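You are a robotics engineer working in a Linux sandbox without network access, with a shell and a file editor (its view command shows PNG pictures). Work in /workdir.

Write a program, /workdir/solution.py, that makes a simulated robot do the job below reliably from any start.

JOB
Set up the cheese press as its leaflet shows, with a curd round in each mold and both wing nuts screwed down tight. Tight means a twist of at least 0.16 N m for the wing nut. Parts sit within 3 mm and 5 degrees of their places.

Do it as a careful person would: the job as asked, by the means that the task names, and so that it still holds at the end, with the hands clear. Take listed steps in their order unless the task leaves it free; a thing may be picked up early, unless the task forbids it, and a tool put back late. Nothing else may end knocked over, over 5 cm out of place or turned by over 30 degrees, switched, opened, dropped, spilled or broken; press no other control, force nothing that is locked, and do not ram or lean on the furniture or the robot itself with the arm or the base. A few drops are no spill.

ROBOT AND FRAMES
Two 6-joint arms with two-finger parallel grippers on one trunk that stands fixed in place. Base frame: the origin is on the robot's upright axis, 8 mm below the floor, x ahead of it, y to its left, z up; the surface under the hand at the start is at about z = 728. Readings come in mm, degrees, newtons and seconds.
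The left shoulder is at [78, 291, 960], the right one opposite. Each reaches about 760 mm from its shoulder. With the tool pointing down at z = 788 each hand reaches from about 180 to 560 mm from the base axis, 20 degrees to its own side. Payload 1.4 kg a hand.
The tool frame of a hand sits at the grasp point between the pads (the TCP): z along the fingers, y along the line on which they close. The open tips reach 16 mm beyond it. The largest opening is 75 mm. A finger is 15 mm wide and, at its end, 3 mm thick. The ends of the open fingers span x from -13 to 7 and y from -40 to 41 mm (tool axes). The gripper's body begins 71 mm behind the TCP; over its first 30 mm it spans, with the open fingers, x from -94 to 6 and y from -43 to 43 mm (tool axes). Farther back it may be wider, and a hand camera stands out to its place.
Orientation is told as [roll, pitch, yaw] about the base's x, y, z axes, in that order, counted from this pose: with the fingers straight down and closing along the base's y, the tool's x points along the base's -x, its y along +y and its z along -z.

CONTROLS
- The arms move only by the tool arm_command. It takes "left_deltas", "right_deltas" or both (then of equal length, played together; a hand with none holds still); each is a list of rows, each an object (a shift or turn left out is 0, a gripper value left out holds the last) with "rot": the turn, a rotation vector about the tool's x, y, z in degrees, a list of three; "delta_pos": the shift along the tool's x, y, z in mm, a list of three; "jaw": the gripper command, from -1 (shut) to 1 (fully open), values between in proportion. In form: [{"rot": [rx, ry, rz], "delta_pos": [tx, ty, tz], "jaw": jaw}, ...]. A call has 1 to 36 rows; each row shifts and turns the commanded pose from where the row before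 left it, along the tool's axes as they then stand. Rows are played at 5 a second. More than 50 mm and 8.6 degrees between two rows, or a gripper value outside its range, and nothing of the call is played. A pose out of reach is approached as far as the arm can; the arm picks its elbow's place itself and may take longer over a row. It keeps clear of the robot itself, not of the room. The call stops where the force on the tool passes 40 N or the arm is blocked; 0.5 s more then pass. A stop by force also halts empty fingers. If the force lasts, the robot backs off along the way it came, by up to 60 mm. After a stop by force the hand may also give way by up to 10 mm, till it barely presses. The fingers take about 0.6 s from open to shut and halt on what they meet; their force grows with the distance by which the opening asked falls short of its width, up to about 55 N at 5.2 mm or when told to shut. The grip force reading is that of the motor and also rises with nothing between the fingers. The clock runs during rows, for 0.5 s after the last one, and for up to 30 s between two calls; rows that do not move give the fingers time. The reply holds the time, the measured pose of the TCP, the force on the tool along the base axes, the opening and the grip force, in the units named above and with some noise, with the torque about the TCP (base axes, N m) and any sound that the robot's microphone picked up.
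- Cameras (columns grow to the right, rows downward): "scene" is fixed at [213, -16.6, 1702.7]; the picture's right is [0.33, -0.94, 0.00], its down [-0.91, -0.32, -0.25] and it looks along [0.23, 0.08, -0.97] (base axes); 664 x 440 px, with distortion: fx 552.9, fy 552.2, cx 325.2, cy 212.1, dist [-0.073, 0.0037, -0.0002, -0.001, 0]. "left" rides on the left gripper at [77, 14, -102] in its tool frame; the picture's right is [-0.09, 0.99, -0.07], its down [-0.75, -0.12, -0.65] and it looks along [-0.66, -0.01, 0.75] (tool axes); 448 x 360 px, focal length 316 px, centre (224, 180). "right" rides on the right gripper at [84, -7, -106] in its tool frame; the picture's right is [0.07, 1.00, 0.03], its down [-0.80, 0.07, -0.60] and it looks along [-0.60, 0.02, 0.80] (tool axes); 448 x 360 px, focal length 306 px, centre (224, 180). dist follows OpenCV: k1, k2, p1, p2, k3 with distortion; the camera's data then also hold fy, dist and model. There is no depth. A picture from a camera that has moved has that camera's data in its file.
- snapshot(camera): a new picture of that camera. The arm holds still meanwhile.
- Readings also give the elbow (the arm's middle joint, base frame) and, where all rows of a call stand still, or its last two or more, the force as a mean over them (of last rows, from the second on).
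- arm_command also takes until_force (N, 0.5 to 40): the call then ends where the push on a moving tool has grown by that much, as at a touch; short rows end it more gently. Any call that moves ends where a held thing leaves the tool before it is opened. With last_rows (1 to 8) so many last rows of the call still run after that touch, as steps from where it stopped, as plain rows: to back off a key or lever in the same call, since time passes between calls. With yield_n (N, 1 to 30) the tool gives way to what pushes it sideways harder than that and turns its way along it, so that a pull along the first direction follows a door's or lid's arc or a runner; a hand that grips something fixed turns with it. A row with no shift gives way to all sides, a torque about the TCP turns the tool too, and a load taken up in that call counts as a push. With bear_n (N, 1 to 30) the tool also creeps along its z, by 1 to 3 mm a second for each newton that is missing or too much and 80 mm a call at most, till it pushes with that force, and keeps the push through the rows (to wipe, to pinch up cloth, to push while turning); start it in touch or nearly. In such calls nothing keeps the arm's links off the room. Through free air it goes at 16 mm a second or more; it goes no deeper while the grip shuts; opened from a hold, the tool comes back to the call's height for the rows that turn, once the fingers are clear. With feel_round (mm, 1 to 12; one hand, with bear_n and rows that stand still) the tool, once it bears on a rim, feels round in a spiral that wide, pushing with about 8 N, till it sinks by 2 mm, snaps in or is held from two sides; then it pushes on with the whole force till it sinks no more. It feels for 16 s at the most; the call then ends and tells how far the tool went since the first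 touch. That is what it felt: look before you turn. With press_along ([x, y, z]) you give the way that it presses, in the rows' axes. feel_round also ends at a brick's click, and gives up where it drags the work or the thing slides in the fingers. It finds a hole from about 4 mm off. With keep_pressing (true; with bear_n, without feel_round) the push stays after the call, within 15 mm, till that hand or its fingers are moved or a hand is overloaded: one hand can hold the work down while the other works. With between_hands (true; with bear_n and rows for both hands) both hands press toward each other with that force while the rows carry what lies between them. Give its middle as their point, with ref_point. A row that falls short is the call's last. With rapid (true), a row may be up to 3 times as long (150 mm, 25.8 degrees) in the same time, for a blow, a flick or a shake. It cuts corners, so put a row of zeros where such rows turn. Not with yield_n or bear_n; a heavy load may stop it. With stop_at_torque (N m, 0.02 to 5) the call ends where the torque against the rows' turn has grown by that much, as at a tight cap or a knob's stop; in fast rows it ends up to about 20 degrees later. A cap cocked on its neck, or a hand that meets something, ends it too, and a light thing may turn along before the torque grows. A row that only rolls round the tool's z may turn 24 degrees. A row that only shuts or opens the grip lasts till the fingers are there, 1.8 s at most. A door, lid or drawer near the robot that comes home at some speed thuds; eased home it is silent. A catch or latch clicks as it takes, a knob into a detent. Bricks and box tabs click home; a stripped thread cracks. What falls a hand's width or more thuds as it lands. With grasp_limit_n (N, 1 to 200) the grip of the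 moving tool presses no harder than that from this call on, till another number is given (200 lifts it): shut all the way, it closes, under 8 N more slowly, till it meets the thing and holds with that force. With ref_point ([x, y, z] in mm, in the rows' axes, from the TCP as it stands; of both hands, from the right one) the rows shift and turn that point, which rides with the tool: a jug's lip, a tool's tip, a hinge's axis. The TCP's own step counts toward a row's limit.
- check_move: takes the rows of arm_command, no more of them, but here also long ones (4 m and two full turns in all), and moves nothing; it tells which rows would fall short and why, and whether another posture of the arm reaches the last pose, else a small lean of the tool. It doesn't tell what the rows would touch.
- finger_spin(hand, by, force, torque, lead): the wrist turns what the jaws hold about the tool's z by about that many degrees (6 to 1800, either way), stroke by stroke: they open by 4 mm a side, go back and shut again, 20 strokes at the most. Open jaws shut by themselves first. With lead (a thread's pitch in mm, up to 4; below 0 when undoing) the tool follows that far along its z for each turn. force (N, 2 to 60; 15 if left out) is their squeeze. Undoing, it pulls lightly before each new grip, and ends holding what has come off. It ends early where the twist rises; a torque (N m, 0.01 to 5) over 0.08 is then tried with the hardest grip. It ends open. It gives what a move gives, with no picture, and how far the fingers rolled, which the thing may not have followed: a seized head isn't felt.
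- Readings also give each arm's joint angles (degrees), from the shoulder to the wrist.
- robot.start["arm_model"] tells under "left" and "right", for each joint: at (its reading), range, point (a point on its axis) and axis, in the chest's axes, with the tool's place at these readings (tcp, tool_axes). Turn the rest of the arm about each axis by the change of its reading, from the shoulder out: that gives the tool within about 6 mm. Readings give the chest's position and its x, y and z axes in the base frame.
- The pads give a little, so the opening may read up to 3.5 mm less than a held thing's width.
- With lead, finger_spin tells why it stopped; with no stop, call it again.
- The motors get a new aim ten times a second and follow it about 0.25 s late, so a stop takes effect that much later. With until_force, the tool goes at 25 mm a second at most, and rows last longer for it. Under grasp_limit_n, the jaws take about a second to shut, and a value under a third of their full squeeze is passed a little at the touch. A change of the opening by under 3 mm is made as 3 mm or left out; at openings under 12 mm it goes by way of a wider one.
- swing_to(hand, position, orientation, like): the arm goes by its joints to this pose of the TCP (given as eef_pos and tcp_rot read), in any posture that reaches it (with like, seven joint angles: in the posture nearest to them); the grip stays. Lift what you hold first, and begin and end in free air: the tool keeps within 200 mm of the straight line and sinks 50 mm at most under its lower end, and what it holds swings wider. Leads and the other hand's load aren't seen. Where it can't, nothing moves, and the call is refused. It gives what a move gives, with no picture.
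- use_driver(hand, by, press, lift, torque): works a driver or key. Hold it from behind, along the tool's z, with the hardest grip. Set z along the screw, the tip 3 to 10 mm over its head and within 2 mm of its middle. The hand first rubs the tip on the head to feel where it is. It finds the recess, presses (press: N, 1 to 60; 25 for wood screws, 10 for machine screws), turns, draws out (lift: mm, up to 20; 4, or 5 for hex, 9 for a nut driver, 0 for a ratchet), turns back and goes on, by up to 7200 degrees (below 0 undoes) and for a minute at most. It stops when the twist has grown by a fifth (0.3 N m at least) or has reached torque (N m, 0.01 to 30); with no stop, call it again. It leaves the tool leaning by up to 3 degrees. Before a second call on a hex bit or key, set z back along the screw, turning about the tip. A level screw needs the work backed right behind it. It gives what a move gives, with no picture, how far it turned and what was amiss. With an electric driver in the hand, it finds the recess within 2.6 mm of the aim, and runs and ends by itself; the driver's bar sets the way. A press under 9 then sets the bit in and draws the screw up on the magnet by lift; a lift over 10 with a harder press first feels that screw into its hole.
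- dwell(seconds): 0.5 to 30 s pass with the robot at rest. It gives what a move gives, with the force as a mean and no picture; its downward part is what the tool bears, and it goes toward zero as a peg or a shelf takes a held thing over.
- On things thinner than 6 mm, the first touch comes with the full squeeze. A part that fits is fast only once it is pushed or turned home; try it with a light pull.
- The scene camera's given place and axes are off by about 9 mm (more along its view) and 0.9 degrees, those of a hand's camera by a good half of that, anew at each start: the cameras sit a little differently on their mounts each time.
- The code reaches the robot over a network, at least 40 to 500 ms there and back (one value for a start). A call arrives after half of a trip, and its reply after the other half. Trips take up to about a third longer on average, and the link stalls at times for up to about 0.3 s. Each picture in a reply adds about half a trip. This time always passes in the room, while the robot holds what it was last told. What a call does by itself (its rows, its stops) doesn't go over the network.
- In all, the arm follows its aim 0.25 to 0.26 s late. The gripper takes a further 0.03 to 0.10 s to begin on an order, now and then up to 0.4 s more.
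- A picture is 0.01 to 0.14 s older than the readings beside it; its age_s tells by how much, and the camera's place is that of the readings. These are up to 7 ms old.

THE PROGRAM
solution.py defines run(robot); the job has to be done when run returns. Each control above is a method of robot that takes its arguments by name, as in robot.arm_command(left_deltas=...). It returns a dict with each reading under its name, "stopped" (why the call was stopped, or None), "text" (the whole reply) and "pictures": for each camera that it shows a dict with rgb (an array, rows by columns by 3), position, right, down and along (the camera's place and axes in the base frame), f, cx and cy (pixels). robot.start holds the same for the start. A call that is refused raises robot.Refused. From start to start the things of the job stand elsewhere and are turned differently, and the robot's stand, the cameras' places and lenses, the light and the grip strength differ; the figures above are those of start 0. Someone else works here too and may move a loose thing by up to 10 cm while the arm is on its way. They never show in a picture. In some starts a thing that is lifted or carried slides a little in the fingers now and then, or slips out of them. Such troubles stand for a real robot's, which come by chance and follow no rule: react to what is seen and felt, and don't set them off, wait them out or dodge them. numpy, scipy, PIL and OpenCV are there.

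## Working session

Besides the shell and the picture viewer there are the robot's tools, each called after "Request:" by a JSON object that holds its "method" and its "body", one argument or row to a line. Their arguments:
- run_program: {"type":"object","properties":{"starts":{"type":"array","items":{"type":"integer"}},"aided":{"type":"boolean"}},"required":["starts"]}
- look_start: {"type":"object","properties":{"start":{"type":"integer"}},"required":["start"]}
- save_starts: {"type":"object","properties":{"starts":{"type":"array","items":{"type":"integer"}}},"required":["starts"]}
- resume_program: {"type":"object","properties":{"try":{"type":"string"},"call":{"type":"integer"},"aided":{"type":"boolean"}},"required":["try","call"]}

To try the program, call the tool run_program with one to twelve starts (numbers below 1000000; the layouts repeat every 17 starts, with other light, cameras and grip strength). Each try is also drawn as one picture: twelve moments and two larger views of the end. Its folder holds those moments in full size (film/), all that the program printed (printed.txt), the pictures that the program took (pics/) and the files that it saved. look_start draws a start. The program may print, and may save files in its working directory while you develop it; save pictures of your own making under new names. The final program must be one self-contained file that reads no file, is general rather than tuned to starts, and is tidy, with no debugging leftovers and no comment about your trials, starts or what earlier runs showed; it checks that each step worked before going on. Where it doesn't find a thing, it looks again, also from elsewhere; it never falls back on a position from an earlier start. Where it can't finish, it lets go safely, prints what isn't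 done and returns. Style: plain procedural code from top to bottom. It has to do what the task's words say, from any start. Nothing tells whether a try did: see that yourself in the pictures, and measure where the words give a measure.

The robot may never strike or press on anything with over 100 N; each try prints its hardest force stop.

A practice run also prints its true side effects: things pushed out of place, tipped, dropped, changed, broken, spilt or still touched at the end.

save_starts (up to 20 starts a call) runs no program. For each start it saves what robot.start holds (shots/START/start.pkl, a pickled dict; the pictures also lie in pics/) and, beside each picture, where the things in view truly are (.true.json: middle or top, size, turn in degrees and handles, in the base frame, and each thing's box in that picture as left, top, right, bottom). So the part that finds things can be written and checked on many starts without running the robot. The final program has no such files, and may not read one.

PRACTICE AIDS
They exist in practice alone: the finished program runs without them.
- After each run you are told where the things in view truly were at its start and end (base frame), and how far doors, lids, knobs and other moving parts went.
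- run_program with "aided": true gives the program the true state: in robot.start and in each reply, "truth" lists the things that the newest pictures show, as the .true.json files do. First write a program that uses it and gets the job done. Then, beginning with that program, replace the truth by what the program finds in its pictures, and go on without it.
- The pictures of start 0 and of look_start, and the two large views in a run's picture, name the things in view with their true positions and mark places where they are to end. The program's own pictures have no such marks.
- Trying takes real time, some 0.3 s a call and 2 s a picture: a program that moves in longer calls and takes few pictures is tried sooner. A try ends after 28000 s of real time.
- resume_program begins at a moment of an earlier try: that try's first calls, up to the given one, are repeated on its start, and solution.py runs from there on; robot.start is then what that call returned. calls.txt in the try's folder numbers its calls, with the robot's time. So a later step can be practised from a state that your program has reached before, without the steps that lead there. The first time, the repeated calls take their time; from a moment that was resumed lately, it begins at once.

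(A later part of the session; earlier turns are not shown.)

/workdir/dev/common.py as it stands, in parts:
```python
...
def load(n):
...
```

```bash
cd /workdir; sed -n 1936,2444p solution.py
```

```text
def part_at(place):
    return next((thing for thing in WORLD['things'] if 'rides' in thing and thing['place'] == place), None)


def on_press(x, height, spin=0):
    return WORLD['base']['pose'] @ frame(np.array([x, 0, height]) * WORLD['scale'], turn(Z * spin))


def in_press(place):
    return point(inv(sized(WORLD['base'])), place)


def about(x, rotation):
    """A turn about a place along a thing's x."""
    return frame(x * WORLD['scale'] * X, rotation) @ frame(-x * WORLD['scale'] * X)


def spin_on_press(pose):
    return heading(pose[:3, 0] @ WORLD['base']['pose'][:3, :3])


def work_spot(base, others):
    """Where both hands reach over the rods best, with few things in the way; and these things."""
    poses = spots_on_board((80, 90, 100), 3)
    poses = poses[(off_board(poses[:, :3, 3]) < -45) & (abs(poses[:, 1, 3]) < 30) & (poses[:, 0, 3] > 310)]
    rods = carry(poses, np.array([X, -X]) * ROD_X)[..., :2]
    far = norm(rods - [shoulder(hand)[:2] for hand in HANDS], axis=-1).max(1)
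    skins = (carry(inv(poses) @ sized(other), SHAPES[other['kind']]['skin']) for other in others)
    blocked = np.array([distance(dict(base, pose=np.eye(4)), skin * [1, 1, 0]).min(1) < 16 for skin in skins])
    best = (np.exp((far - 375) / 20) + blocked.sum(0) + 2 * abs(poses[:, 0, 0])).argmin()
    return poses[best], [other for other, in_way in zip(others, blocked[:, best]) if in_way]


def shut_in(thing, base, spot):
    """Whether a thing is better taken now than when its turn comes, with the press on the spot."""
    earlier = PLACES[:[kind for kind, _ in PLACES].index(thing['kind'])]
    parts = [new_thing(kind, spot @ frame([x, 0, STACK[kind][1]])) for kind, x in earlier]
    later = rate_picking(thing, [thing, dict(base, pose=spot), *parts])[1].max()
    return later < POOR and rate_picking(thing, lying_about())[1].max() > later + 5


def place_base(base):
    """Clears a spot near the robot and carries the base there."""
    spot, in_way = work_spot(base, lying_about(base))
    for thing in lying_about(base):
        if any(thing is other for other in in_way) or shut_in(thing, base, spot):
            move_aside(thing, dict(base, pose=spot))
    hand, goal = fetch(base, [spot], LIFT, -np.inf)
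    put_down(hand, goal, goal)
    if norm(base['pose'][:3, 3] - spot[:3, 3]) > 25 or tilt(base['pose']) > 2.5:
        raise RuntimeError('the base does not stand on its spot')
    base['pose'] = base['pose'] @ frame(rotation=turn(Z * 180 * (base['pose'][1, 0] < 0)))
    WORLD['base'] = base


def measure(thing, spread, views, slack, reaches=NEAR):
    """Fits a thing and the press together."""
    parts, trial = [part for part in press() if part is not thing], dict(thing, rides=None)
    fit([*parts, trial], [freedom(2, 1.5, 0.3, 1)] * len(parts) + [spread], views, reaches, slack)
    thing.update({key: trial[key] for key in ('pose', 'size', 'score', 'scores', 'shown')})
    if sum((part['scores'] - 0.22) @ part['shown'] for part in parts) < 0:
        raise RuntimeError('the press is not where it was')


def sight(hand, *earlier):
    """Measures the held thing with both hands' cameras. Gives its pose in the press's frame."""
    check_width(hand)
    thing, views = ARMS[hand]['held'], [look(hand), look(OTHER[hand]), *earlier]
    slack = [0.2, 1.5, 1.5][:len(views)]
    measure(thing, grip_freedom(hand), views, slack)
    if min(thing['scores'][0], thing['score']) < 0.42:
        fit_in_fingers(hand, views, slack, press())
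        measure(thing, grip_freedom(hand), views, slack)
    keep_grip(hand, views[0])
    return inv(sized(WORLD['base'])) @ thing['pose']


def bring(hand, pose, step, rest=2):
    arm = ARMS[hand]
    led = frame(pose[:3, 3] + arm['lead'][:3], turn(Z * arm['lead'][3]) @ pose[:3, :3])
    slide(hand, led @ inv(arm['hold']), step, rest=rest, free=False)
    check_width(hand)


def lower(hand, pose, step, hole=0, gain=0.6, free=False):
    """Takes the held thing down to a pose and learns by what shift and spin the arm misses it.

    Gives the height that is left at a place along the thing's x.
    """
    arm, thing = ARMS[hand], ARMS[hand]['held']
    bring(hand, pose, step)
    miss = np.r_[(thing['pose'] - pose)[:3, 3], turn_of((thing['pose'] @ inv(pose))[:3, :3])[2]]
    arm['lead'] = np.clip(arm['lead'] - np.clip(miss, -3, 3) * [1, 1, free, 0.7] * gain, -LEAD, LEAD)
    return point(thing['pose'] - pose, hole * X)[2]


def hover(hand, x, spin, moves):
    """Carries the held thing over its place and brings the other hand's camera to watch it there.

    A long thing hides the press from its own hand's camera, so it is also seen lengthwise once. The
    move by which that view corrects the aim is given back.
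    """
    arm, (_, low, top) = ARMS[hand], STACK[ARMS[hand]['held']['kind']]
    WORLD['unsure'] = arm['held']['kind'], x
    tools = np.array(moves) @ on_press(x, low, spin) @ inv(arm['hold'])
    travel(hand, posture_for(hand, tools[-1]), rest=3)
    arm.update(ahead=list(posture_for(hand, tools)), lead=np.zeros(4))
    own, closing, place = (tools[-1] @ mount(hand))[:3, 2], tools[-1, :3, 1], on_press(x, top)[:3, 3]
    if not x:
        vantage(OTHER[hand], place, (280, 330, 380), (15, 25, 35, 50),
                lambda way: -10 * (way @ closing) ** 2 + 2 * way[:, 2])
        lengthwise = look(OTHER[hand])
    vantage(OTHER[hand], place, (200, 240, 280, 330)[not x:], (15, 25, 35, 50),
            lambda way: 3 * norm(cross(way, own), axis=1) - (4 if x else -2) * (way @ closing) ** 2)
    seeming = sight(hand)
    true = seeming if x else sight(hand, lengthwise)
    aim = sized(WORLD['base']) @ seeming @ inv(sized(WORLD['base']) @ true)
    lower(hand, aim @ on_press(x, top + (9 if x else 16), spin), 4, gain=0.7, free=True)
    return aim


def search_step(hand, attempt):
    """A shift of the aim that spirals outward once a few attempts have failed, farthest along the camera's view."""
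    step = turn(Z * 137 * attempt) @ X * np.sqrt(max(attempt - 2, 0)) * [0.75, 0.45, 0]
    return frame(turn(Z * heading(ARMS[hand]['tool'][:3, 0])) @ step)


def dip(hand, pose, hole, gain):
    """Lowers the held thing some way past a pose. Gives whether the hole went along."""
    left = lower(hand, shifted(pose, -8 * Z), 3.5, hole, gain)
    return left < 4 or (left < 6.5 and lower(hand, shifted(pose, -12 * Z), 3.5, hole, 0) < min(left + 2, 8))


def thread(hand, x, top, holes, aim):
    """Dips the held thing on to a top again and again, correcting its aim, till it slides down past it.

    holes are the places along the thing's x that meet a top. A thing with two leans toward the first,
    and is swung about the one that is on its rod in search of the other rod.
    """
    thing, lean = ARMS[hand]['held'], turn(Y * 5 * np.sign(holes[0]))
    failed, outside = dict.fromkeys(holes, 0), holes
    for _ in range(10 + 14 * len(holes)):
        sight(hand)
        misses = [in_press(point(sized(thing), hole * X)) - [x + hole, 0, top] for hole in holes]
        outside = [hole for hole, miss in zip(holes, misses)
                   if miss[2] > (-4 if hole in outside else -2) or norm(miss[:2]) > 7]
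        if outside:
            hole, alone = outside[0], len(outside) < len(holes)
            swing = alone * SWINGS[failed[hole] % len(SWINGS)]
            level = search_step(hand, failed[holes[0]]) @ aim @ on_press(x, top) @ about(-hole, turn(Z * swing))
            leaning = level @ about(hole, lean)
            bring(hand, shifted(leaning, 8 * Z), 6, 1)
            if not dip(hand, level if alone else leaning, hole, 0.6 if sum(failed.values()) < 3 else 0.35):
                bring(hand, shifted(leaning, (9 if x else 7.5) * Z), 6)
                failed[hole] += 1
        elif lower(hand, aim @ on_press(x, top - 16), 5) < 6:
            return
        else:
            bring(hand, on_press(x, top + (9 if x else 16)), 6)
    raise RuntimeError(f'the {thing["kind"]} does not go into its place')


def settle(hand, x, height):
    """Sets the held thing down again and again till it stands on the middle of its place."""
    kind = ARMS[hand]['held']['kind']
    for attempt in range(12):
        if attempt:
            bring(hand, on_press(x, height + (4 if kind == 'follower' else 10)), 6, 1)
        lower(hand, on_press(x, height - 1), 3.5)
        miss = sight(hand)[:3, 3] - [x, 0, height]
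        if norm(miss * [1, 1, 0.3]) < 1.1 + attempt / 8:
            return
    if miss[2] > 6 or norm(miss[:2]) > 8:
        raise RuntimeError(f'the {kind} does not come down to its place')


def stack(thing, x):
    """Takes a part down to its place and lets go of it. Gives the hand that did it."""
    _, low, top = STACK[thing['kind']]
    rise = (max(top, low + 15) - low + 24) * WORLD['scale']
    moves = [on_press(0, top) @ about(0, turn(Y * lean)) @ inv(on_press(0, low)) for lean in (-7, 7) if not x]
    moves += [frame(Z * height) for height in np.linspace(0, rise, 2 + int(rise / 35))]
    hand, goal = fetch(thing, [on_press(x, low)], moves, FAIR if x else 1.6 * FAIR)
    ARMS[hand]['hold'] = ARMS[hand]['hold'] @ inv(goal) @ on_press(x, low)
    aim = hover(hand, x, 0, moves)
    if top > low:
        nearer = np.copysign(ROD_X, in_press(ARMS[hand]['tool'][:3, 3])[0])
        thread(hand, x, top, (0,) if x else (nearer, -nearer), aim)
    for height in np.arange(top - 40, low + 12, -30):
        lower(hand, on_press(x, height), 8)
    if thing['kind'] in ('curd', 'mold', 'follower', 'spring') or lower(hand, on_press(x, low - 1), 6) > 4:
        settle(hand, x, low)
    let_go(hand, rise)
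    return hand


def catch_thread(hand, x, spin):
    """Dips the held nut on to the rod and turns it where it sinks deep, till it holds against a light pull."""
    heights = [0]
    for attempt in range(24):
        aim = search_step(hand, attempt // 2)
        lower(hand, aim @ on_press(x, ROD_TOP - 3, spin), 3.5)
        miss = sight(hand)[:3, 3] - [x, 0, ROD_TOP]
        if miss[2] < np.median(heights) + 0.2 and norm(miss[:2]) < 3.5:
            for turned in (50, 100, 150):
                bring(hand, aim @ on_press(x, ROD_TOP - 7, spin - turned), 12)
            bring(hand, aim @ on_press(x, ROD_TOP + 5, spin - 150), 4)
            pulled = sight(hand)[:3, 3] - [x, 0, ROD_TOP]
            if -7 < pulled[2] < 1.3 and norm(pulled[:2]) < 5:
                return
            bring(hand, on_press(x, ROD_TOP + 11, spin - 150), 6, 0)
        heights.append(miss[2])
        bring(hand, on_press(x, ROD_TOP + 9, spin), 14, 1)
    raise RuntimeError('the nut does not catch the thread')


def start_nut(nut, x):
    """Starts a nut on its rod and lets go of it. Gives the hand that did it."""
    moves = [on_press(x, rise, -turned) @ inv(on_press(x, 0))
             for turned, rise in ((150, 30), (150, 0), (100, 0), (50, 0), (0, 0), (0, 27))]
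    hand, goal = fetch(nut, [on_press(x, STACK['nut'][1], spin) for spin in range(0, 180, 15)], moves, 0.7 * FAIR)
    hover(hand, x, spin_on_press(goal), moves)
    catch_thread(hand, x, spin_on_press(goal))
    let_go(hand, 30)
    return hand


def sits(thing, place, views, slack):
    """Measures a part, starting from its place on the press. Counts it to the press if it sits there."""
    kind, x = place
    thing.update(pose=on_press(x, thing.get('height', STACK[kind][1]), spin_on_press(thing['pose'])),
                 rides=WORLD['base'], place=place)
    fit(press(), [freedom(3, 2, 0.3, 1)] * len(press()), views, NEAR, slack)
    measure(thing, freedom(2, 2, 3, 2), views, slack, CLOSE)
    if kind == 'nut':
        refit(thing, freedom(1, 1.5, 1, 30), views, slack, press(), 0.42)
    miss = in_press(thing['pose'][:3, 3]) - [x, 0, STACK[kind][1]]
    thing['height'] = STACK[kind][1] + miss[2]
    if kind == 'nut':
        miss = np.maximum(miss, [-99, -99, 0]) * 0.7
    allowed = 2.7 if abs(x) == SEAT_X else 3.6
    if thing['score'] < SEEN or norm(miss * [1, 1, 0.7]) > allowed or tilt(thing['pose']) > 6:
        del thing['rides'], thing['height']
        thing['views'] = views
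        refit(thing, freedom(4, 6, 8, 10), views, slack, press(), 0.55)
    return 'rides' in thing


def handiness(thing, x):
    """Ranks loose parts for a place: one that is nearly there, one that its twin doesn't hinder, one more to that side.

    A lying nut changes hands, so it suits a place if the hand of the other side can pick it up.
    """
    unlike = [other for other in lying_about() if other is thing or other['kind'] != thing['kind']]
    worth, crosswise = rate_picking(thing, lying_about())[1], 0
    if thing['kind'] == 'nut' and tilt(thing['pose']) > 45:
        crosswise = 1 if worth[int(x > 0)].max() > 0.7 * FAIR else -1
    nearly_there = norm(in_press(middle(thing))[:2] - [x, 0]) < (50 if abs(x) == SEAT_X else 30)
    return (nearly_there, worth.max() + 3 > rate_picking(thing, unlike)[1].max(),
            crosswise, middle(thing)[1] * x * (-1 if crosswise else 1))


def set_up(place):
    """Takes the handiest loose part of its kind to a place on the press, and checks that it sits there."""
    kind, x = place
    loose = [thing for thing in WORLD['things'] if thing['kind'] == kind and 'rides' not in thing]
    if not loose:
        WORLD['unsure'] = place
        raise RuntimeError(f'no {kind} is to be seen')
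    thing = max(loose, key=lambda thing: handiness(thing, x))
    hand = start_nut(thing, x) if kind == 'nut' else stack(thing, x)
    if not sits(thing, place, [look(hand), look(OTHER[hand])], [0.2, 1.5]) and thing['score'] <= FOUND:
        raise RuntimeError(f'the {kind} did not stay at its place')


def wing_tool(nut, height, spin):
    """The tool's pose on the wings of a nut that is on its rod."""
    return shifted(on_press(nut['place'][1], height, spin), (nut['seen'] + nut['felt']) * [1, 1, 0]) @ wing_grip()


def stroke(hand, nut, x, spin, last):
    """Turns the gripped nut clockwise, a step at a time, till the last spin or till it is tight.

    It is tight once several readings of the twist, less that of the idle nut, lie well over what is asked.
    The aim gives way to where the rod pushes the hand, so as not to rock the press.
    """
    arm, twists = ARMS[hand], nut['twists']
    while spin > last + 3 and not nut.get('tight'):
        rising = max(twists[-3:]) > np.median(twists) + TIGHT / 2
        step = min(5 if rising else 15 if nut['height'] < NUT_SEAT + 2.2 else 45, spin - last)
        spin, nut['height'] = spin - step, nut['height'] - THREAD_PITCH * step / 360
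        height = np.clip(nut['height'], NUT_SEAT, ROD_TOP - 4)
        nut['pose'], tool = on_press(x, height, spin), wing_tool(nut, height, spin)
        if slide(hand, tool, 18, free=False) or arm['width'] < 0.85 * WING_SPAN * WORLD['scale']:
            return
        nut['felt'] = np.clip(nut['felt'] + (arm['tool'] - tool)[:3, 3] * step / 600, -1.5, 1.5)
        twists.append(arm['torque'][2])
        nut['tight'] = np.clip(twists[-6:] - np.median(twists) - TIGHT, 0, 0.1).sum() > 0.16


def screw_down(nut, x):
    """Runs a started nut down and tightens it, half a turn at a time."""
    hand = nearer_hand(middle(nut))
    spins = np.arange(0, 360, 5)
    tools = [[on_press(x, ROD_TOP, spin - turned) @ wing_grip() for spin in spins] for turned in range(-20, 181, 20)]
    first = spins[room(hand, posture_for(hand, np.array(tools))).min(0).argmax()]
    nut.update(twists=nut.get('twists', [0.08] * 9), felt=np.zeros(3))
    park(OTHER[hand])
    ARMS[hand]['opening'] = 62
    travel(hand, posture_for(hand, on_press(x, ROD_TOP + 22, first) @ wing_grip()), rest=3)
    for _ in range(26):
        view = look(hand)
        fit(press(), [freedom(3, 1.5, 0.3, 4)] * len(press()), [view], WIDE, 0.2)
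        measure(nut, freedom(0.7, 1, 0.5, 10), [view], [0.2])
        refit(nut, freedom(0.7, 1, 0.5, 30), [view], [0.2], press(), 0.42)
        spin = first + 20 - (first + 20 - spin_on_press(nut['pose'])) % 180
        if nut['score'] < SEEN or norm(in_press(nut['pose'][:3, 3])[:2] - [x, 0]) > 4:
            WORLD['unsure'] = None
            del nut['rides']
            raise RuntimeError('the nut is not on its rod')
        nut['height'] = max(nut['height'], in_press(nut['pose'][:3, 3])[2] - 2)
        nut['seen'] = (nut['pose'] - on_press(x, nut['height']))[:3, 3]
        arrive(hand, wing_tool(nut, max(nut['height'], NUT_SEAT), spin), 2.5)
        set_jaws(hand, 0)
        if abs(ARMS[hand]['width'] / WORLD['scale'] - WING_SPAN) < 4:
            stroke(hand, nut, x, spin, first - 180)
        relax(hand)
        set_jaws(hand, 62)
        if nut.get('tight'):
            slide(hand, shifted(ARMS[hand]['tool'], 32 * Z))
            return
        for spin in (first - 90, first):
            slide(hand, wing_tool(nut, max(nut['height'], NUT_SEAT) + 3, spin), 24, rest=2 * (spin == first))
    raise RuntimeError('a nut does not get tight')


# ---------------------------------------------------------------- the job, and getting over mishaps

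def succeeds(action, *arguments):
    """Runs an action. Gives whether it went through."""
    try:
        action(*arguments)
        return True
    except Exception as mishap:
        print(f'Mishap: {mishap}.')
        return False


def put_away(hand):
    """Lifts the held thing clear of the press and puts it on the board, or back where it has just been taken from.

    A nut that is down on its rod may have caught the thread, so it is left there.
    """
    arm, thing = ARMS[hand], ARMS[hand]['held']
    arm['firm'] = False
    check_grip(hand)
    over_press = WORLD['base'] and (abs(in_press(middle(thing))[:2]) < [110, 50]).all()
    if over_press:
        rise = STACK[thing['kind']][2] + 20 - in_press(thing['pose'][:3, 3])[2]
        if thing['kind'] == 'nut' and 15 < rise < 30:
            slide(hand, shifted(arm['tool'], (rise - 23) * Z), 4, free=False)
            return
        slide(hand, shifted(arm['tool'], max(rise, 0) * Z), 8)
    if over_press or (thing['kind'] != 'base' and norm((thing['pose'] - thing['source'])[:3, 3]) > 70):
        succeeds(lambda: put_aside(hand, free_spots(thing, WORLD['things'][0], HANDS)))
    if arm['held']:
        put_down(hand, thing['source'], thing['source'])


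def withdraw(hand):
    """Opens the fingers where they are and backs away."""
    arm = ARMS[hand]
    relax(hand)
    arm.update(held=None, load=0, ahead=[], sag=np.zeros(6))
    set_jaws(hand, max(arm['width'] + 14, 45))
    if clearance(hand, arm['posture'][None], arm['width'], lying_about())[0] < 20:
        slide(hand, shifted(arm['tool'], 30 * way_out(arm['tool'])))


def clear_hands():
    for hand in sorted(HANDS, key=lambda hand: bool(ARMS[hand]['held'])):
        if ARMS[hand]['held']:
            succeeds(put_away, hand)
        succeeds(withdraw, hand)
        succeeds(park, hand)
        succeeds(set_jaws, hand, OPENING)


def look_round():
    """Pictures of the whole work place, from other places than before."""
    views = []
    for hand in HANDS:
        for posture in SURVEY * MIRROR[hand] + WORLD['chance'].uniform(-6, 6, SURVEY.shape):
            if room(hand, posture) > 0 and clearance(hand, posture[None], OPENING, lying_about())[0] > 20:
                travel(hand, posture, rest=3)
                views.append(look(hand))
        park(hand)
    align(views)
    return views


def find_press(views):
    """Moves the base, and all that rides on it, to where it shows best in a wide circle round its last place."""
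    base, near = WORLD['base'], best_views(views, middle(WORLD['base']), 10)
    trials = [dict(base), *guesses('base', RESTS['base'], PLAN[norm(PLAN - middle(base)[:2], axis=-1) < 180], near)]
    for trial in trials:
        trial['pose'] = trial['pose'] @ frame(rotation=turn(Z * 180 * (abs(spin_on_press(trial['pose'])) > 90)))
        riders = [dict(part, pose=trial['pose'] @ inv(base['pose']) @ part['pose']) for part in press()[1:]]
        refit(trial, freedom(6, 2, 0.5, 4), near, 1, riders, 0.45)
    best = max(trials, key=lambda trial: trial['score'] + 0.03 * (trial is trials[0]))
    move, base['score'] = best['pose'] @ inv(base['pose']), best['score']
    for part in press():
        part['pose'] = move @ part['pose']


def review_press(views):
    """Finds the press again and checks its newest parts, and the place into which one may have dropped unseen.

    Gives the parts that show near their places, not in them.
    """
    base = WORLD['base']
    before = base['pose']
    find_press(views)
    if len(press()) == 1 and (base['score'] < 0.4 or norm(base['pose'] - before) > 25):
        WORLD['base'] = None
        return []
    close = []
    for hand in HANDS:
        close += watch(hand, on_press(0, 100)[:3, 3], 2)
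        park(hand)
    if WORLD['unsure'] in undone()[:1] and not part_at(WORLD['unsure']):
        kind, x = WORLD['unsure']
        WORLD['things'].append(dict(new_thing(kind, on_press(x, 0)), rides=base, place=(kind, x)))
    parts = press()[1:]
    for side in (1, -1):
        for place in reversed(PLACES):
            part = part_at(place)
            if side * place[1] >= 0 and part:
                if part.get('tight') or sits(part, place, close, 1) or (place[0] == 'mold' and part['score'] > FOUND):
                    break
    return [part for part in parts
            if 'rides' not in part and part['score'] > FOUND and coloured_right(part, close, 1.3) > 0.3]


def recover():
    clear_hands()
    views = look_round()
    strays = review_press(views) if WORLD['base'] else []
    take_stock(views)
    for stray in strays:
        alike = [thing for thing in WORLD['things'] if thing['kind'] == stray['kind']]
        if sum('rides' in thing or thing['worth'] > FOUND for thing in alike) < COUNTS[stray['kind']]:
            WORLD['things'].append(stray)


def first_look(aside):
    """Calibrates the arms, and finds the board and the parts."""
    WORLD.update(level=np.eye(4), scale=1.0, doubt=0.03)
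    for arm in ARMS.values():
        arm.update(calibration=CALIBRATION, cast=np.zeros(3))
    views = survey(aside)
    calibrate(views)
    for view in views:
        prepare_view(view)
    find_board(views)
    take_stock(views)
    for hand in HANDS:
        set_jaws(hand, OPENING)
    if len(WORLD['things']) < sum(COUNTS.values()):
        take_stock(views + look_round())


def undone():
    return [place for place in PLACES if not part_at(place) or not part_at(place).get('tight', place[0] != 'nut')]


def next_step():
    place = undone()[0]
    if not WORLD['base']:
        bases = [thing for thing in WORLD['things'] if thing['kind'] == 'base']
        if not bases:
            raise RuntimeError('the base is not to be seen')
        place_base(bases[0])
    elif part_at(place):
        screw_down(part_at(place), place[1])
    else:
        set_up(place)


def work():
    """Takes the steps in their order; after a mishap it clears the hands and looks at everything anew."""
    mishaps = 0
    for _ in range(3 * len(PLACES)):
        if not succeeds(next_step):
            mishaps += 1
            succeeds(recover)
        if not undone() or mishaps == 10:
            return


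def run(robot):
    begin(robot)
    if any(succeeds(first_look, aside) for aside in (0, 6, -6)):
        work()
        clear_hands()
    for kind, x in undone():
        print('Not done: the', ('right ', '', 'left ')[int(np.sign(x)) + 1] + kind)
    if not undone():
        print('The press is set up and both wing nuts are tight.')
```

```bash
cd /workdir/runs/060_start243; awk '$2>1440 && $2<2000' calls.txt | awk '{printf "%s:%s:%s ", $1,$2,substr($4,1,4)}'; echo; ls pics/*.png | sed 's/pics\///' | sort -n | awk -F_ '$1>640 && $1<1000' | tr '\n' ' '; ls film
```

```text
753:1440.2:arm_ 754:1441.3:arm_ 755:1442.9:arm_ 756:1446.4:arm_ 757:1450.2:arm_ 758:1450.5:snap 759:1452.5:arm_ 760:1454.2:arm_ 761:1457.2:arm_ 762:1460.3:arm_ 763:1463.3:arm_ 764:1466.3:arm_ 765:1467.4:arm_ 766:1469.0:arm_ 767:1472.5:arm_ 768:1476.4:arm_ 769:1476.7:snap 770:1478.6:arm_ 771:1480.3:arm_ 772:1483.3:arm_ 773:1486.3:arm_ 774:1489.4:arm_ 775:1492.5:arm_ 776:1493.5:arm_ 777:1495.1:arm_ 778:1498.5:arm_ 779:1502.4:arm_ 780:1502.7:snap 781:1504.6:arm_ 782:1506.2:arm_ 783:1509.3:arm_ 784:1512.3:arm_ 785:1515.3:arm_ 786:1517.2:arm_ 787:1519.0:arm_ 788:1520.9:arm_ 789:1521.9:arm_ 790:1523.5:arm_ 791:1527.0:arm_ 792:1530.9:arm_ 793:1531.2:snap 794:1533.2:arm_ 795:1535.4:arm_ 796:1537.2:arm_ 797:1539.0:arm_ 798:1540.8:arm_ 799:1542.7:arm_ 800:1544.5:arm_ 801:1546.3:arm_ 802:1548.1:arm_ 803:1550.0:arm_ 804:1551.8:arm_ 805:1553.6:arm_ 806:1555.5:arm_ 807:1557.5:arm_ 808:1558.6:arm_ 809:1560.2:arm_ 810:1563.7:arm_ 811:1567.7:arm_ 812:1568.0:snap 813:1570.0:arm_ 814:1571.6:arm_ 815:1573.4:arm_ 816:1575.2:arm_ 817:1577.1:arm_ 818:1578.9:arm_ 819:1580.8:arm_ 820:1582.7:arm_ 821:1584.6:arm_ 822:1586.4:arm_ 823:1588.2:arm_ 824:1590.1:arm_ 825:1591.9:arm_ 826:1593.8:arm_ 827:1594.8:arm_ 828:1596.4:arm_ 829:1600.0:arm_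 830:1603.8:arm_ 831:1604.1:snap 832:1606.1:arm_ 833:1607.9:arm_ 834:1609.7:arm_ 835:1611.6:arm_ 836:1613.4:arm_ 837:1615.2:arm_ 838:1617.1:arm_ 839:1619.0:arm_ 840:1620.8:arm_ 841:1622.6:arm_ 842:1624.5:arm_ 843:1626.3:arm_ 844:1628.0:arm_ 845:1629.7:arm_ 846:1631.4:arm_ 847:1633.0:arm_ 848:1634.7:arm_ 849:1636.3:arm_ 850:1637.5:arm_ 851:1639.2:arm_ 852:1642.7:arm_ 853:1646.6:arm_ 854:1646.9:snap 855:1648.4:arm_ 856:1650.0:arm_ 857:1651.9:arm_ 858:1655.0:arm_ 859:1656.3:arm_ 860:1657.4:arm_ 861:1658.9:arm_ 862:1660.3:arm_ 863:1662.8:arm_ 864:1663.1:snap 865:1666.3:arm_ 866:1666.6:snap 867:1669.8:arm_ 868:1670.2:snap 869:1672.8:arm_ 870:1673.1:snap 871:1676.1:arm_ 872:1676.4:snap 873:1680.8:arm_ 874:1681.1:snap 875:1685.8:arm_ 876:1686.1:snap 877:1688.9:arm_ 878:1689.3:snap 879:1693.9:arm_ 880:1694.2:snap 881:1697.6:arm_ 882:1697.9:snap 883:1700.3:arm_ 884:1702.6:arm_ 885:1703.0:snap 886:1706.8:arm_ 887:1707.2:snap 888:1710.0:arm_ 889:1710.3:snap 890:1712.7:arm_ 891:1713.1:snap 892:1716.4:arm_ 893:1716.7:snap 894:1720.9:arm_ 895:1721.2:snap 896:1726.0:arm_ 897:1726.3:snap 898:1728.8:arm_ 899:1729.1:snap 900:1732.7:arm_ 901:1733.0:snap 902:1735.8:arm_ 903:1736.2:snap 904:1738.7:arm_ 905:1739.1:snap 906:1742.9:arm_ 907:1743.2:snap 908:1745.6:arm_ 909:1769.1:arm_ 910:1769.4:snap 911:1774.2:arm_ 912:1774.6:snap 913:1778.7:arm_ 914:1784.3:arm_ 915:1784.6:snap 916:1789.6:arm_ 917:1789.9:snap 918:1793.2:arm_ 919:1797.7:arm_ 920:1798.0:snap 921:1800.6:arm_ 922:1802.0:arm_ 923:1803.8:arm_ 924:1804.8:arm_ 925:1806.7:arm_ 926:1810.0:arm_ 927:1814.0:arm_ 928:1814.3:snap 929:1816.7:arm_ 930:1818.5:arm_ 931:1819.5:arm_ 932:1821.4:arm_ 933:1825.0:arm_ 934:1829.0:arm_ 935:1829.3:snap 936:1831.5:arm_ 937:1833.3:arm_ 938:1834.4:arm_ 939:1836.2:arm_ 940:1839.8:arm_ 941:1843.8:arm_ 942:1844.2:snap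 943:1846.6:arm_ 944:1848.4:arm_ 945:1849.4:arm_ 946:1851.0:arm_ 947:1854.8:arm_ 948:1858.9:arm_ 949:1859.2:snap 950:1860.7:arm_ 951:1862.3:arm_ 952:1864.1:arm_ 953:1867.3:arm_ 954:1868.7:arm_ 955:1869.7:arm_ 956:1871.1:arm_ 957:1872.5:arm_ 958:1874.8:arm_ 959:1875.1:snap 960:1878.7:arm_ 961:1879.0:snap 962:1882.3:arm_ 963:1882.6:snap 964:1885.2:arm_ 965:1885.5:snap 966:1888.8:arm_ 967:1889.2:snap 968:1893.3:arm_ 969:1893.6:snap 970:1898.2:arm_ 971:1898.5:snap 972:1901.1:arm_ 973:1901.5:snap 974:1905.5:arm_ 975:1905.8:snap 976:1908.7:arm_ 977:1909.0:snap 978:1912.1:arm_ 979:1912.4:snap 980:1916.2:arm_ 981:1916.5:snap 982:1918.7:arm_ 983:1921.0:arm_ 984:1921.3:snap 985:1925.1:arm_ 986:1925.4:snap 987:1928.6:arm_ 988:1928.9:snap 989:1931.7:arm_ 990:1932.0:snap 991:1935.4:arm_ 992:1935.7:snap 993:1940.8:arm_ 994:1941.0:snap 995:1945.7:arm_ 996:1946.0:snap 997:1948.4:arm_ 998:1948.7:snap 999:1952.1:arm_ 1000:1952.4:snap 1001:1955.3:arm_ 1002:1955.6:snap 1003:1959.0:arm_ 1004:1959.4:snap 1005:1961.6:arm_ 1006:1986.3:arm_ 1007:1986.6:snap 1008:1992.4:arm_ 1009:1992.7:snap 1010:1996.7:arm_ 
642_right.png 643_left.png 646_right.png 647_left.png 651_right.png 652_left.png 655_left.png 657_left.png 663_left.png 667_left.png 668_right.png 670_left.png 671_right.png 674_left.png 675_right.png 681_left.png 682_right.png 685_right.png 687_right.png 692_right.png 696_right.png 697_left.png 700_right.png 701_left.png 705_right.png 706_left.png 709_right.png 710_left.png 716_right.png 717_left.png 720_right.png 722_right.png 728_right.png 730_right.png 739_right.png 740_left.png 743_left.png 745_left.png 750_left.png 753_left.png 754_right.png 757_left.png 758_right.png 763_left.png 764_right.png 768_left.png 769_right.png 773_left.png 782_left.png 793_left.png 805_left.png 816_left.png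 827_left.png 839_left.png 852_left.png 872_left.png 891_left.png 914_left.png 925_left.png 927_left.png 929_left.png 931_left.png 933_left.png 935_left.png 937_left.png 939_left.png 941_left.png 943_left.png 946_right.png 948_right.png 950_right.png 952_right.png 954_right.png 956_right.png 958_right.png 960_right.png 962_right.png 964_right.png 966_right.png 969_right.png 972_left.png 974_left.png 977_right.png 979_right.png 982_left.png 990_left.png 997_left.png 00_0s.png
01_54s.png
02_174s.png
03_276s.png
04_429s.png
05_677s.png
06_1032s.png
07_1273s.png
08_1568s.png
09_1929s.png
10_2644s.png
11_3069s.png
```

```bash
cd /workdir/runs/060_start243; python -c "
from PIL import Image, ImageDraw
import json
n=['773_left','816_left','839_left','852_left','872_left','891_left','914_left','972_left','974_left','977_right','982_left','990_left']
W=Image.new('RGB',(448*4,360*3))
for i,k in enumerate(n):
    im=Image.open(f'pics/{k}.png').convert('RGB'); ImageDraw.Draw(im).text((4,4),k,fill=(255,255,0)); W.paste(im,(448*(i%4),360*(i//4)))
    j=json.load(open(f'pics/{k}.json')); print(k,j.get('position'),j.get('along'))
W.save('/workdir/dev/m243.png')
"
```

```text
773_left [320.5, 30.7, 1063.6] [0.4161, 0.3431, -0.8421]
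816_left [317.0, 34.1, 1040.7] [0.4311, 0.3344, -0.838]
839_left [319.3, 36.5, 1040.0] [0.4284, 0.3314, -0.8405]
852_left [320.2, 36.2, 1038.1] [0.4217, 0.3371, -0.8417]
872_left [319.1, 37.3, 1037.9] [0.4245, 0.3356, -0.8409]
891_left [319.3, 35.7, 1035.9] [0.4214, 0.3344, -0.8429]
914_left [320.8, 36.2, 1035.6] [0.4236, 0.3405, -0.8395]
972_left [196.9, 220.0, 923.0] [0.4931, -0.8347, -0.2454]
974_left [112.6, -84.2, 970.9] [0.8316, 0.3626, -0.4207]
977_right [426.5, -248.9, 927.0] [-0.3599, 0.9156, -0.1796]
982_left [293.1, 18.6, 1048.5] [0.4353, 0.3629, -0.8238]
990_left [294.9, 21.4, 1021.5] [0.4255, 0.3671, -0.8272]
```

View /workdir/dev/m243.png

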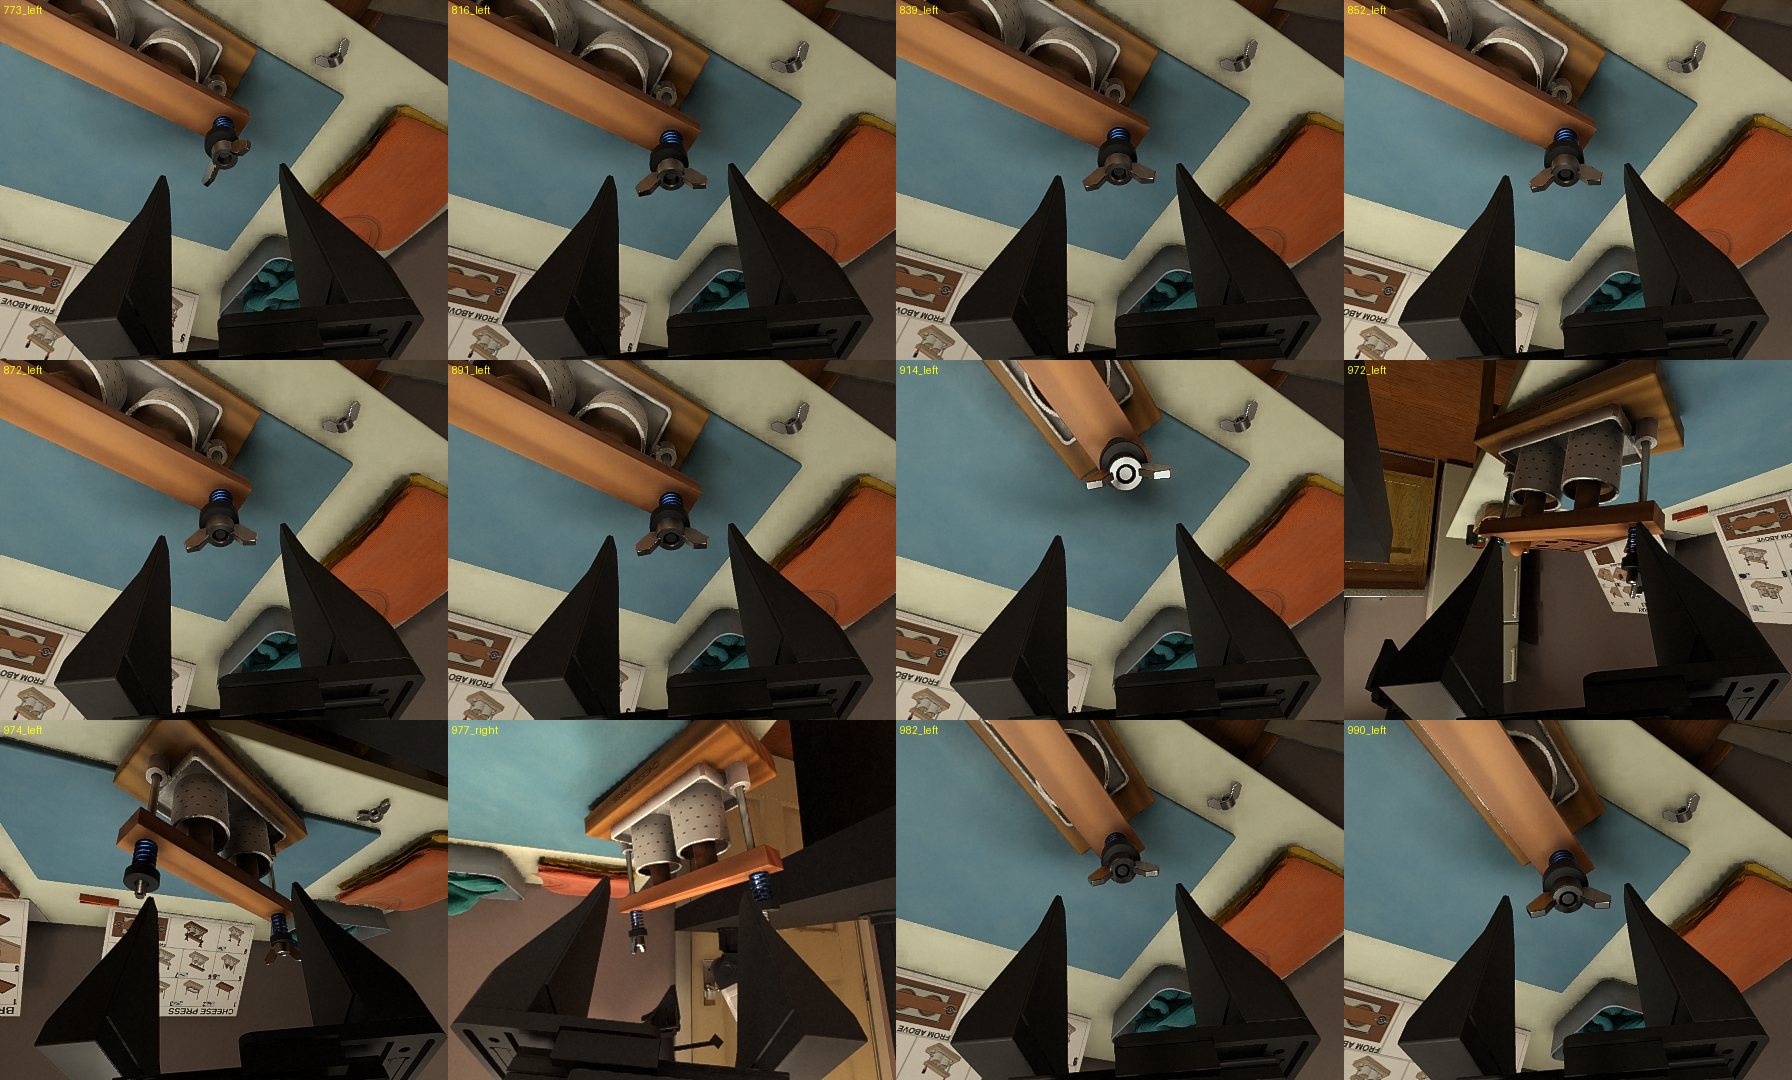

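```bash
cd /workdir; sed -n 660,800p solution.py; sed -n 1236,1250p solution.py; sed -n 1459,1467p solution.py; sed -n 1754,1768p solution.py; grep -n "^TIGHT\|^NUT_SEAT\|^ROD_TOP\|THREAD_PITCH =\|NUT_SEAT,\|ROD_X, " solution.py | head
```

```text
# ---------------------------------------------------------------- moving an arm

# By how many degrees friction holds each joint back: unloaded, and more for each N m of load.
FRICTION = np.array([0.25, 0.29, 0.25, 0.45, 0.55, 0.55])
LOAD_FRICTION = np.array([0, 0.089, 0.08, 0.36, 0.7, 0])
STIFFNESS = np.array([80, 80, 80, 10, 10, 10])
OPENING = 75.0


def note(reply):
    for hand, arm in ARMS.items():
        arm.update(angles=read_angles(reply, hand), width=reply[hand + '_grip_width'],
                   force=np.array(reply[hand + '_contact_force']),
                   torque=np.array(reply[hand + '_wrist_torque']),
                   reading=dict(position=reply[hand + '_eef_pos'], orientation=reply[hand + '_tcp_rot'],
                                like=reply[hand + '_joint angles']))
        arm['posture'] = true_angles(hand, arm['angles'], arm['way'])
        arm['tool'] = tool_at(hand, arm['posture'])
        if arm['held']:
            thing, closing = arm['held'], arm['hold'][1, :3]
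            thing['pose'] = arm['tool'] @ arm['hold']
            if thing['kind'] == 'curd':
                give = np.clip(1 - arm['width'] / (45 * WORLD['scale']), 0, 0.25)
                thing['squash'] = frame(rotation=np.eye(3) - give * np.outer(closing, closing))


def tool_at(hand, posture):
    return chain(hand, posture, foot_error(hand))[-1]


def posture_for(hand, tool):
    return inverse(hand, inv(foot_error(hand)) @ tool)


def rows_through(hand, commands):
    poses = forward(hand, np.vstack([ARMS[hand]['command'], commands]))
    return [dict(delta_pos=step[:3, 3].round(4).tolist(), rot=turn_of(step[:3, :3]).round(4).tolist())
            for step in inv(poses[:-1]) @ poses[1:]]


def send(hand, commands, **options):
    """Plays motor commands, one a row. Gives the reason of a stop, or None.

    A stop leaves the commanded poses of both arms only roughly known.
    """
    arm = ARMS[hand]
    for first in range(0, len(commands), 36):
        rows = rows_through(hand, commands[first:first + 36])
        rows[0]['jaw'] = 2 * arm['opening'] / OPENING - 1
        reply = WORLD['robot'].arm_command(**{hand + '_deltas': rows}, **options)
        arm['command'] = commands[first + len(rows) - 1]
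        note(reply)
        if reply['stopped'] or 'out of reach' in reply['text']:
            for either in ARMS.values():
                either.update(command=either['angles'], adrift=True)
            if not reply['stopped']:
                restart_command(hand)
            return reply['stopped'] or 'out of reach'
    return None


def restart_command(hand):
    """Makes the measured pose the commanded one, where the robot allows it."""
    arm = ARMS[hand]
    with contextlib.suppress(WORLD['robot'].Refused):
        reply = WORLD['robot'].swing_to(hand=hand, **arm['reading'])
        arm.update(command=arm['angles'], adrift=False, sag=np.zeros(6))
        note(reply)


def subdivide(hand, postures, step):
    """The postures of a way, without its first, with no more than step mm between two."""
    fine = []
    for a, b in zip(postures, postures[1:]):
        tools = forward(hand, np.linspace(a, b, 9))
        moves = inv(tools[:-1]) @ tools[1:]
        turns = np.degrees(norm(moves[:, :3, :3] - np.eye(3), axis=(1, 2)) / np.sqrt(2))
        most = 8 * max(norm(moves[:, :3, 3], axis=1).max(), 5.8 * turns.max())
        fine += list(np.linspace(a, b, int(max(most, 4 * abs(b - a).max()) / step) + 2)[1:])
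    return np.array(fine)


def droop(hand, posture):
    """By how much the joints give under the weight of what the hand bears."""
    arm = ARMS[hand]
    if not arm['load']:
        return 0
    links = chain(hand, posture)
    lever = np.degrees(jacobian(links, (links[-1] @ arm['hold'])[:3, 3])[2]) / 1000
    return np.degrees(arm['load'] * lever / STIFFNESS)


def follow(hand, postures, step=44, rest=2, free=True, **options):
    """Goes through true postures, leading each joint by what its friction holds it back.

    What a move in free air falls short by corrects the friction and sag expected from then on.
    """
    arm = ARMS[hand]
    commands, before = [arm['command']], arm['posture']
    for posture in subdivide(hand, [arm['posture'], *postures], step):
        arm['way'] = np.clip(arm['way'] + (posture - before) / 0.15, -1, 1)
        before, aim = posture, motor_angles(hand, posture) + GEAR_LAG * arm['way']
        friction = arm['friction'] + LOAD_FRICTION * abs(own_weight(hand, posture))
        commands.append(np.clip(aim + friction * arm['way'] + arm['sag'] + droop(hand, posture), LOWEST, HIGHEST))
    moved = abs(aim - arm['angles']) > 0.8
    commands = subdivide(hand, commands, 48)
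    stopped = send(hand, np.vstack([commands] + [commands[-1]] * rest), **options)
    if free and rest and not stopped:
        short = np.clip(aim - arm['angles'], -3, 3) * moved
        arm['sag'] = arm['sag'] + short - 0.8 * np.clip(short, -0.3, 0.3)
        arm['friction'] = arm['friction'] + 0.12 * np.clip(short, -0.4, 0.4) * arm['way']
    return stopped


def set_jaws(hand, opening, force=200):
    ARMS[hand]['opening'] = min(opening, OPENING)
    send(hand, np.tile(ARMS[hand]['command'], (3, 1)), grasp_limit_n=force)


def look(hand):
    arm = ARMS[hand]
    picture = WORLD['robot'].snapshot(camera=hand)['pictures'][hand]
    return make_view(hand, picture, arm['angles'], arm['way'], arm['width'])


def begin(robot):
    WORLD.update(robot=robot, level=np.eye(4), things=[], base=None, unsure=None, chance=np.random.default_rng(0))
    for hand in HANDS:
        angles = read_angles(robot.start, hand)
        ARMS[hand] = dict(calibration=CALIBRATION, command=angles, way=np.zeros(6), friction=FRICTION,
                          sag=np.zeros(6), opening=OPENING, held=None, load=0, ahead=[], tried=[], adrift=False,
                          mount=inv(forward(hand, angles)) @ camera_pose(robot.start['pictures'][hand]))
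    note(robot.start)


MIRROR = {'left': np.ones(6), 'right': np.array([-1, 1, 1, 1, -1, -1])}
HOME = np.array([0, -15, 22, -12, 0, 0])
PARKED = {hand: MIRROR[hand] * [24, -22, 24, -10, 0, 0] for hand in HANDS}
SURVEY = np.array([[-4, 1, 13, -13, 0, 4], [-6, 20, -8, -12, 0, -54], [-6, -4, 24, -46, -2, -93],
                   [-15, 12, 3, -29, -20, -89], [-36, 21, -3, -46, -2, -108], [-34, 41, -40, -8, -21, -27],
def within_reach(hand, tool):
    """A pose of the tool, turned by a few degrees if the arm does not reach it otherwise."""
    leans = sorted(itertools.product(range(-9, 10, 3), repeat=3), key=norm)
    tools = tool @ [frame(rotation=turn(lean)) for lean in leans]
    reached = room(hand, posture_for(hand, tools)) > -2
    if not reached.any():
        raise RuntimeError(f'the {hand} arm does not reach')
    return tools[reached.argmax()]


def slide(hand, tool, step=12, **options):
    postures = straight(hand, ARMS[hand]['tool'], within_reach(hand, tool), 0.9 * step)
    return follow(hand, postures[np.isfinite(postures).all(1)], step * 2, **options)


def arrive(hand, tool, within):
    """Slides to a pose, and corrects while the tool rests too far from it."""
    for _ in range(3):
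        stopped = slide(hand, tool)
        if stopped or norm(tool[:3, 3] - ARMS[hand]['tool'][:3, 3]) < within:
            return stopped
    return None


def relax(hand):
    """Takes the strain off the arm, so that it neither presses nor jumps when the fingers open."""
    send(hand, subdivide(hand, [ARMS[hand]['command'], ARMS[hand]['angles']], 15))


def let_go(hand, rise):
    arm = ARMS[hand]
    relax(hand)
    arm['held'].update(views=[], squash=np.eye(4), size=np.full(3, WORLD['scale']))
    arm.update(held=None, load=0, sag=np.zeros(6))
    set_jaws(hand, arm['width'] + 10 + 5 * (arm['width'] > 30))
    slide(hand, shifted(arm['tool'], rise * Z), 20)
    arm['ahead'] = []


455:ROD_X, ROD_RADIUS, ROD_TOP, BASE_TOP = 84.4, 3.3, 171.5, 25.0
463:                  *[solid(circle(ROD_RADIUS, x), BASE_TOP, ROD_TOP) for x in (ROD_X, -ROD_X)]),
468:                 *[solid(circle(9.5, x), 0, 21.3, [circle(4.5, x)]) for x in (ROD_X, -ROD_X)]),
469:    'bar': shape(6, solid(rectangle(201.5, 30.6), 0, 17.4, [circle(4.5, x) for x in (ROD_X, -ROD_X)])),
1258:    'base': [((ROD_X, 0, z), -2, turn(Z * spin), 2 * ROD_RADIUS, 20 * abs(np.cos(np.radians(spin))) + handicap)
1927:         'follower': (SEAT_X, 70.4, 87.6), 'bar': (0, 110.6, ROD_TOP), 'spring': (ROD_X, 128, ROD_TOP),
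1928:         'washer': (ROD_X, 153, ROD_TOP), 'nut': (ROD_X, ROD_TOP - 3.3, ROD_TOP)}
1930:NUT_SEAT, THREAD_PITCH = 161.7, 1.27
1931:TIGHT = 0.16
2122:        nearer = np.copysign(ROD_X, in_press(ARMS[hand]['tool'][:3, 3])[0])
```

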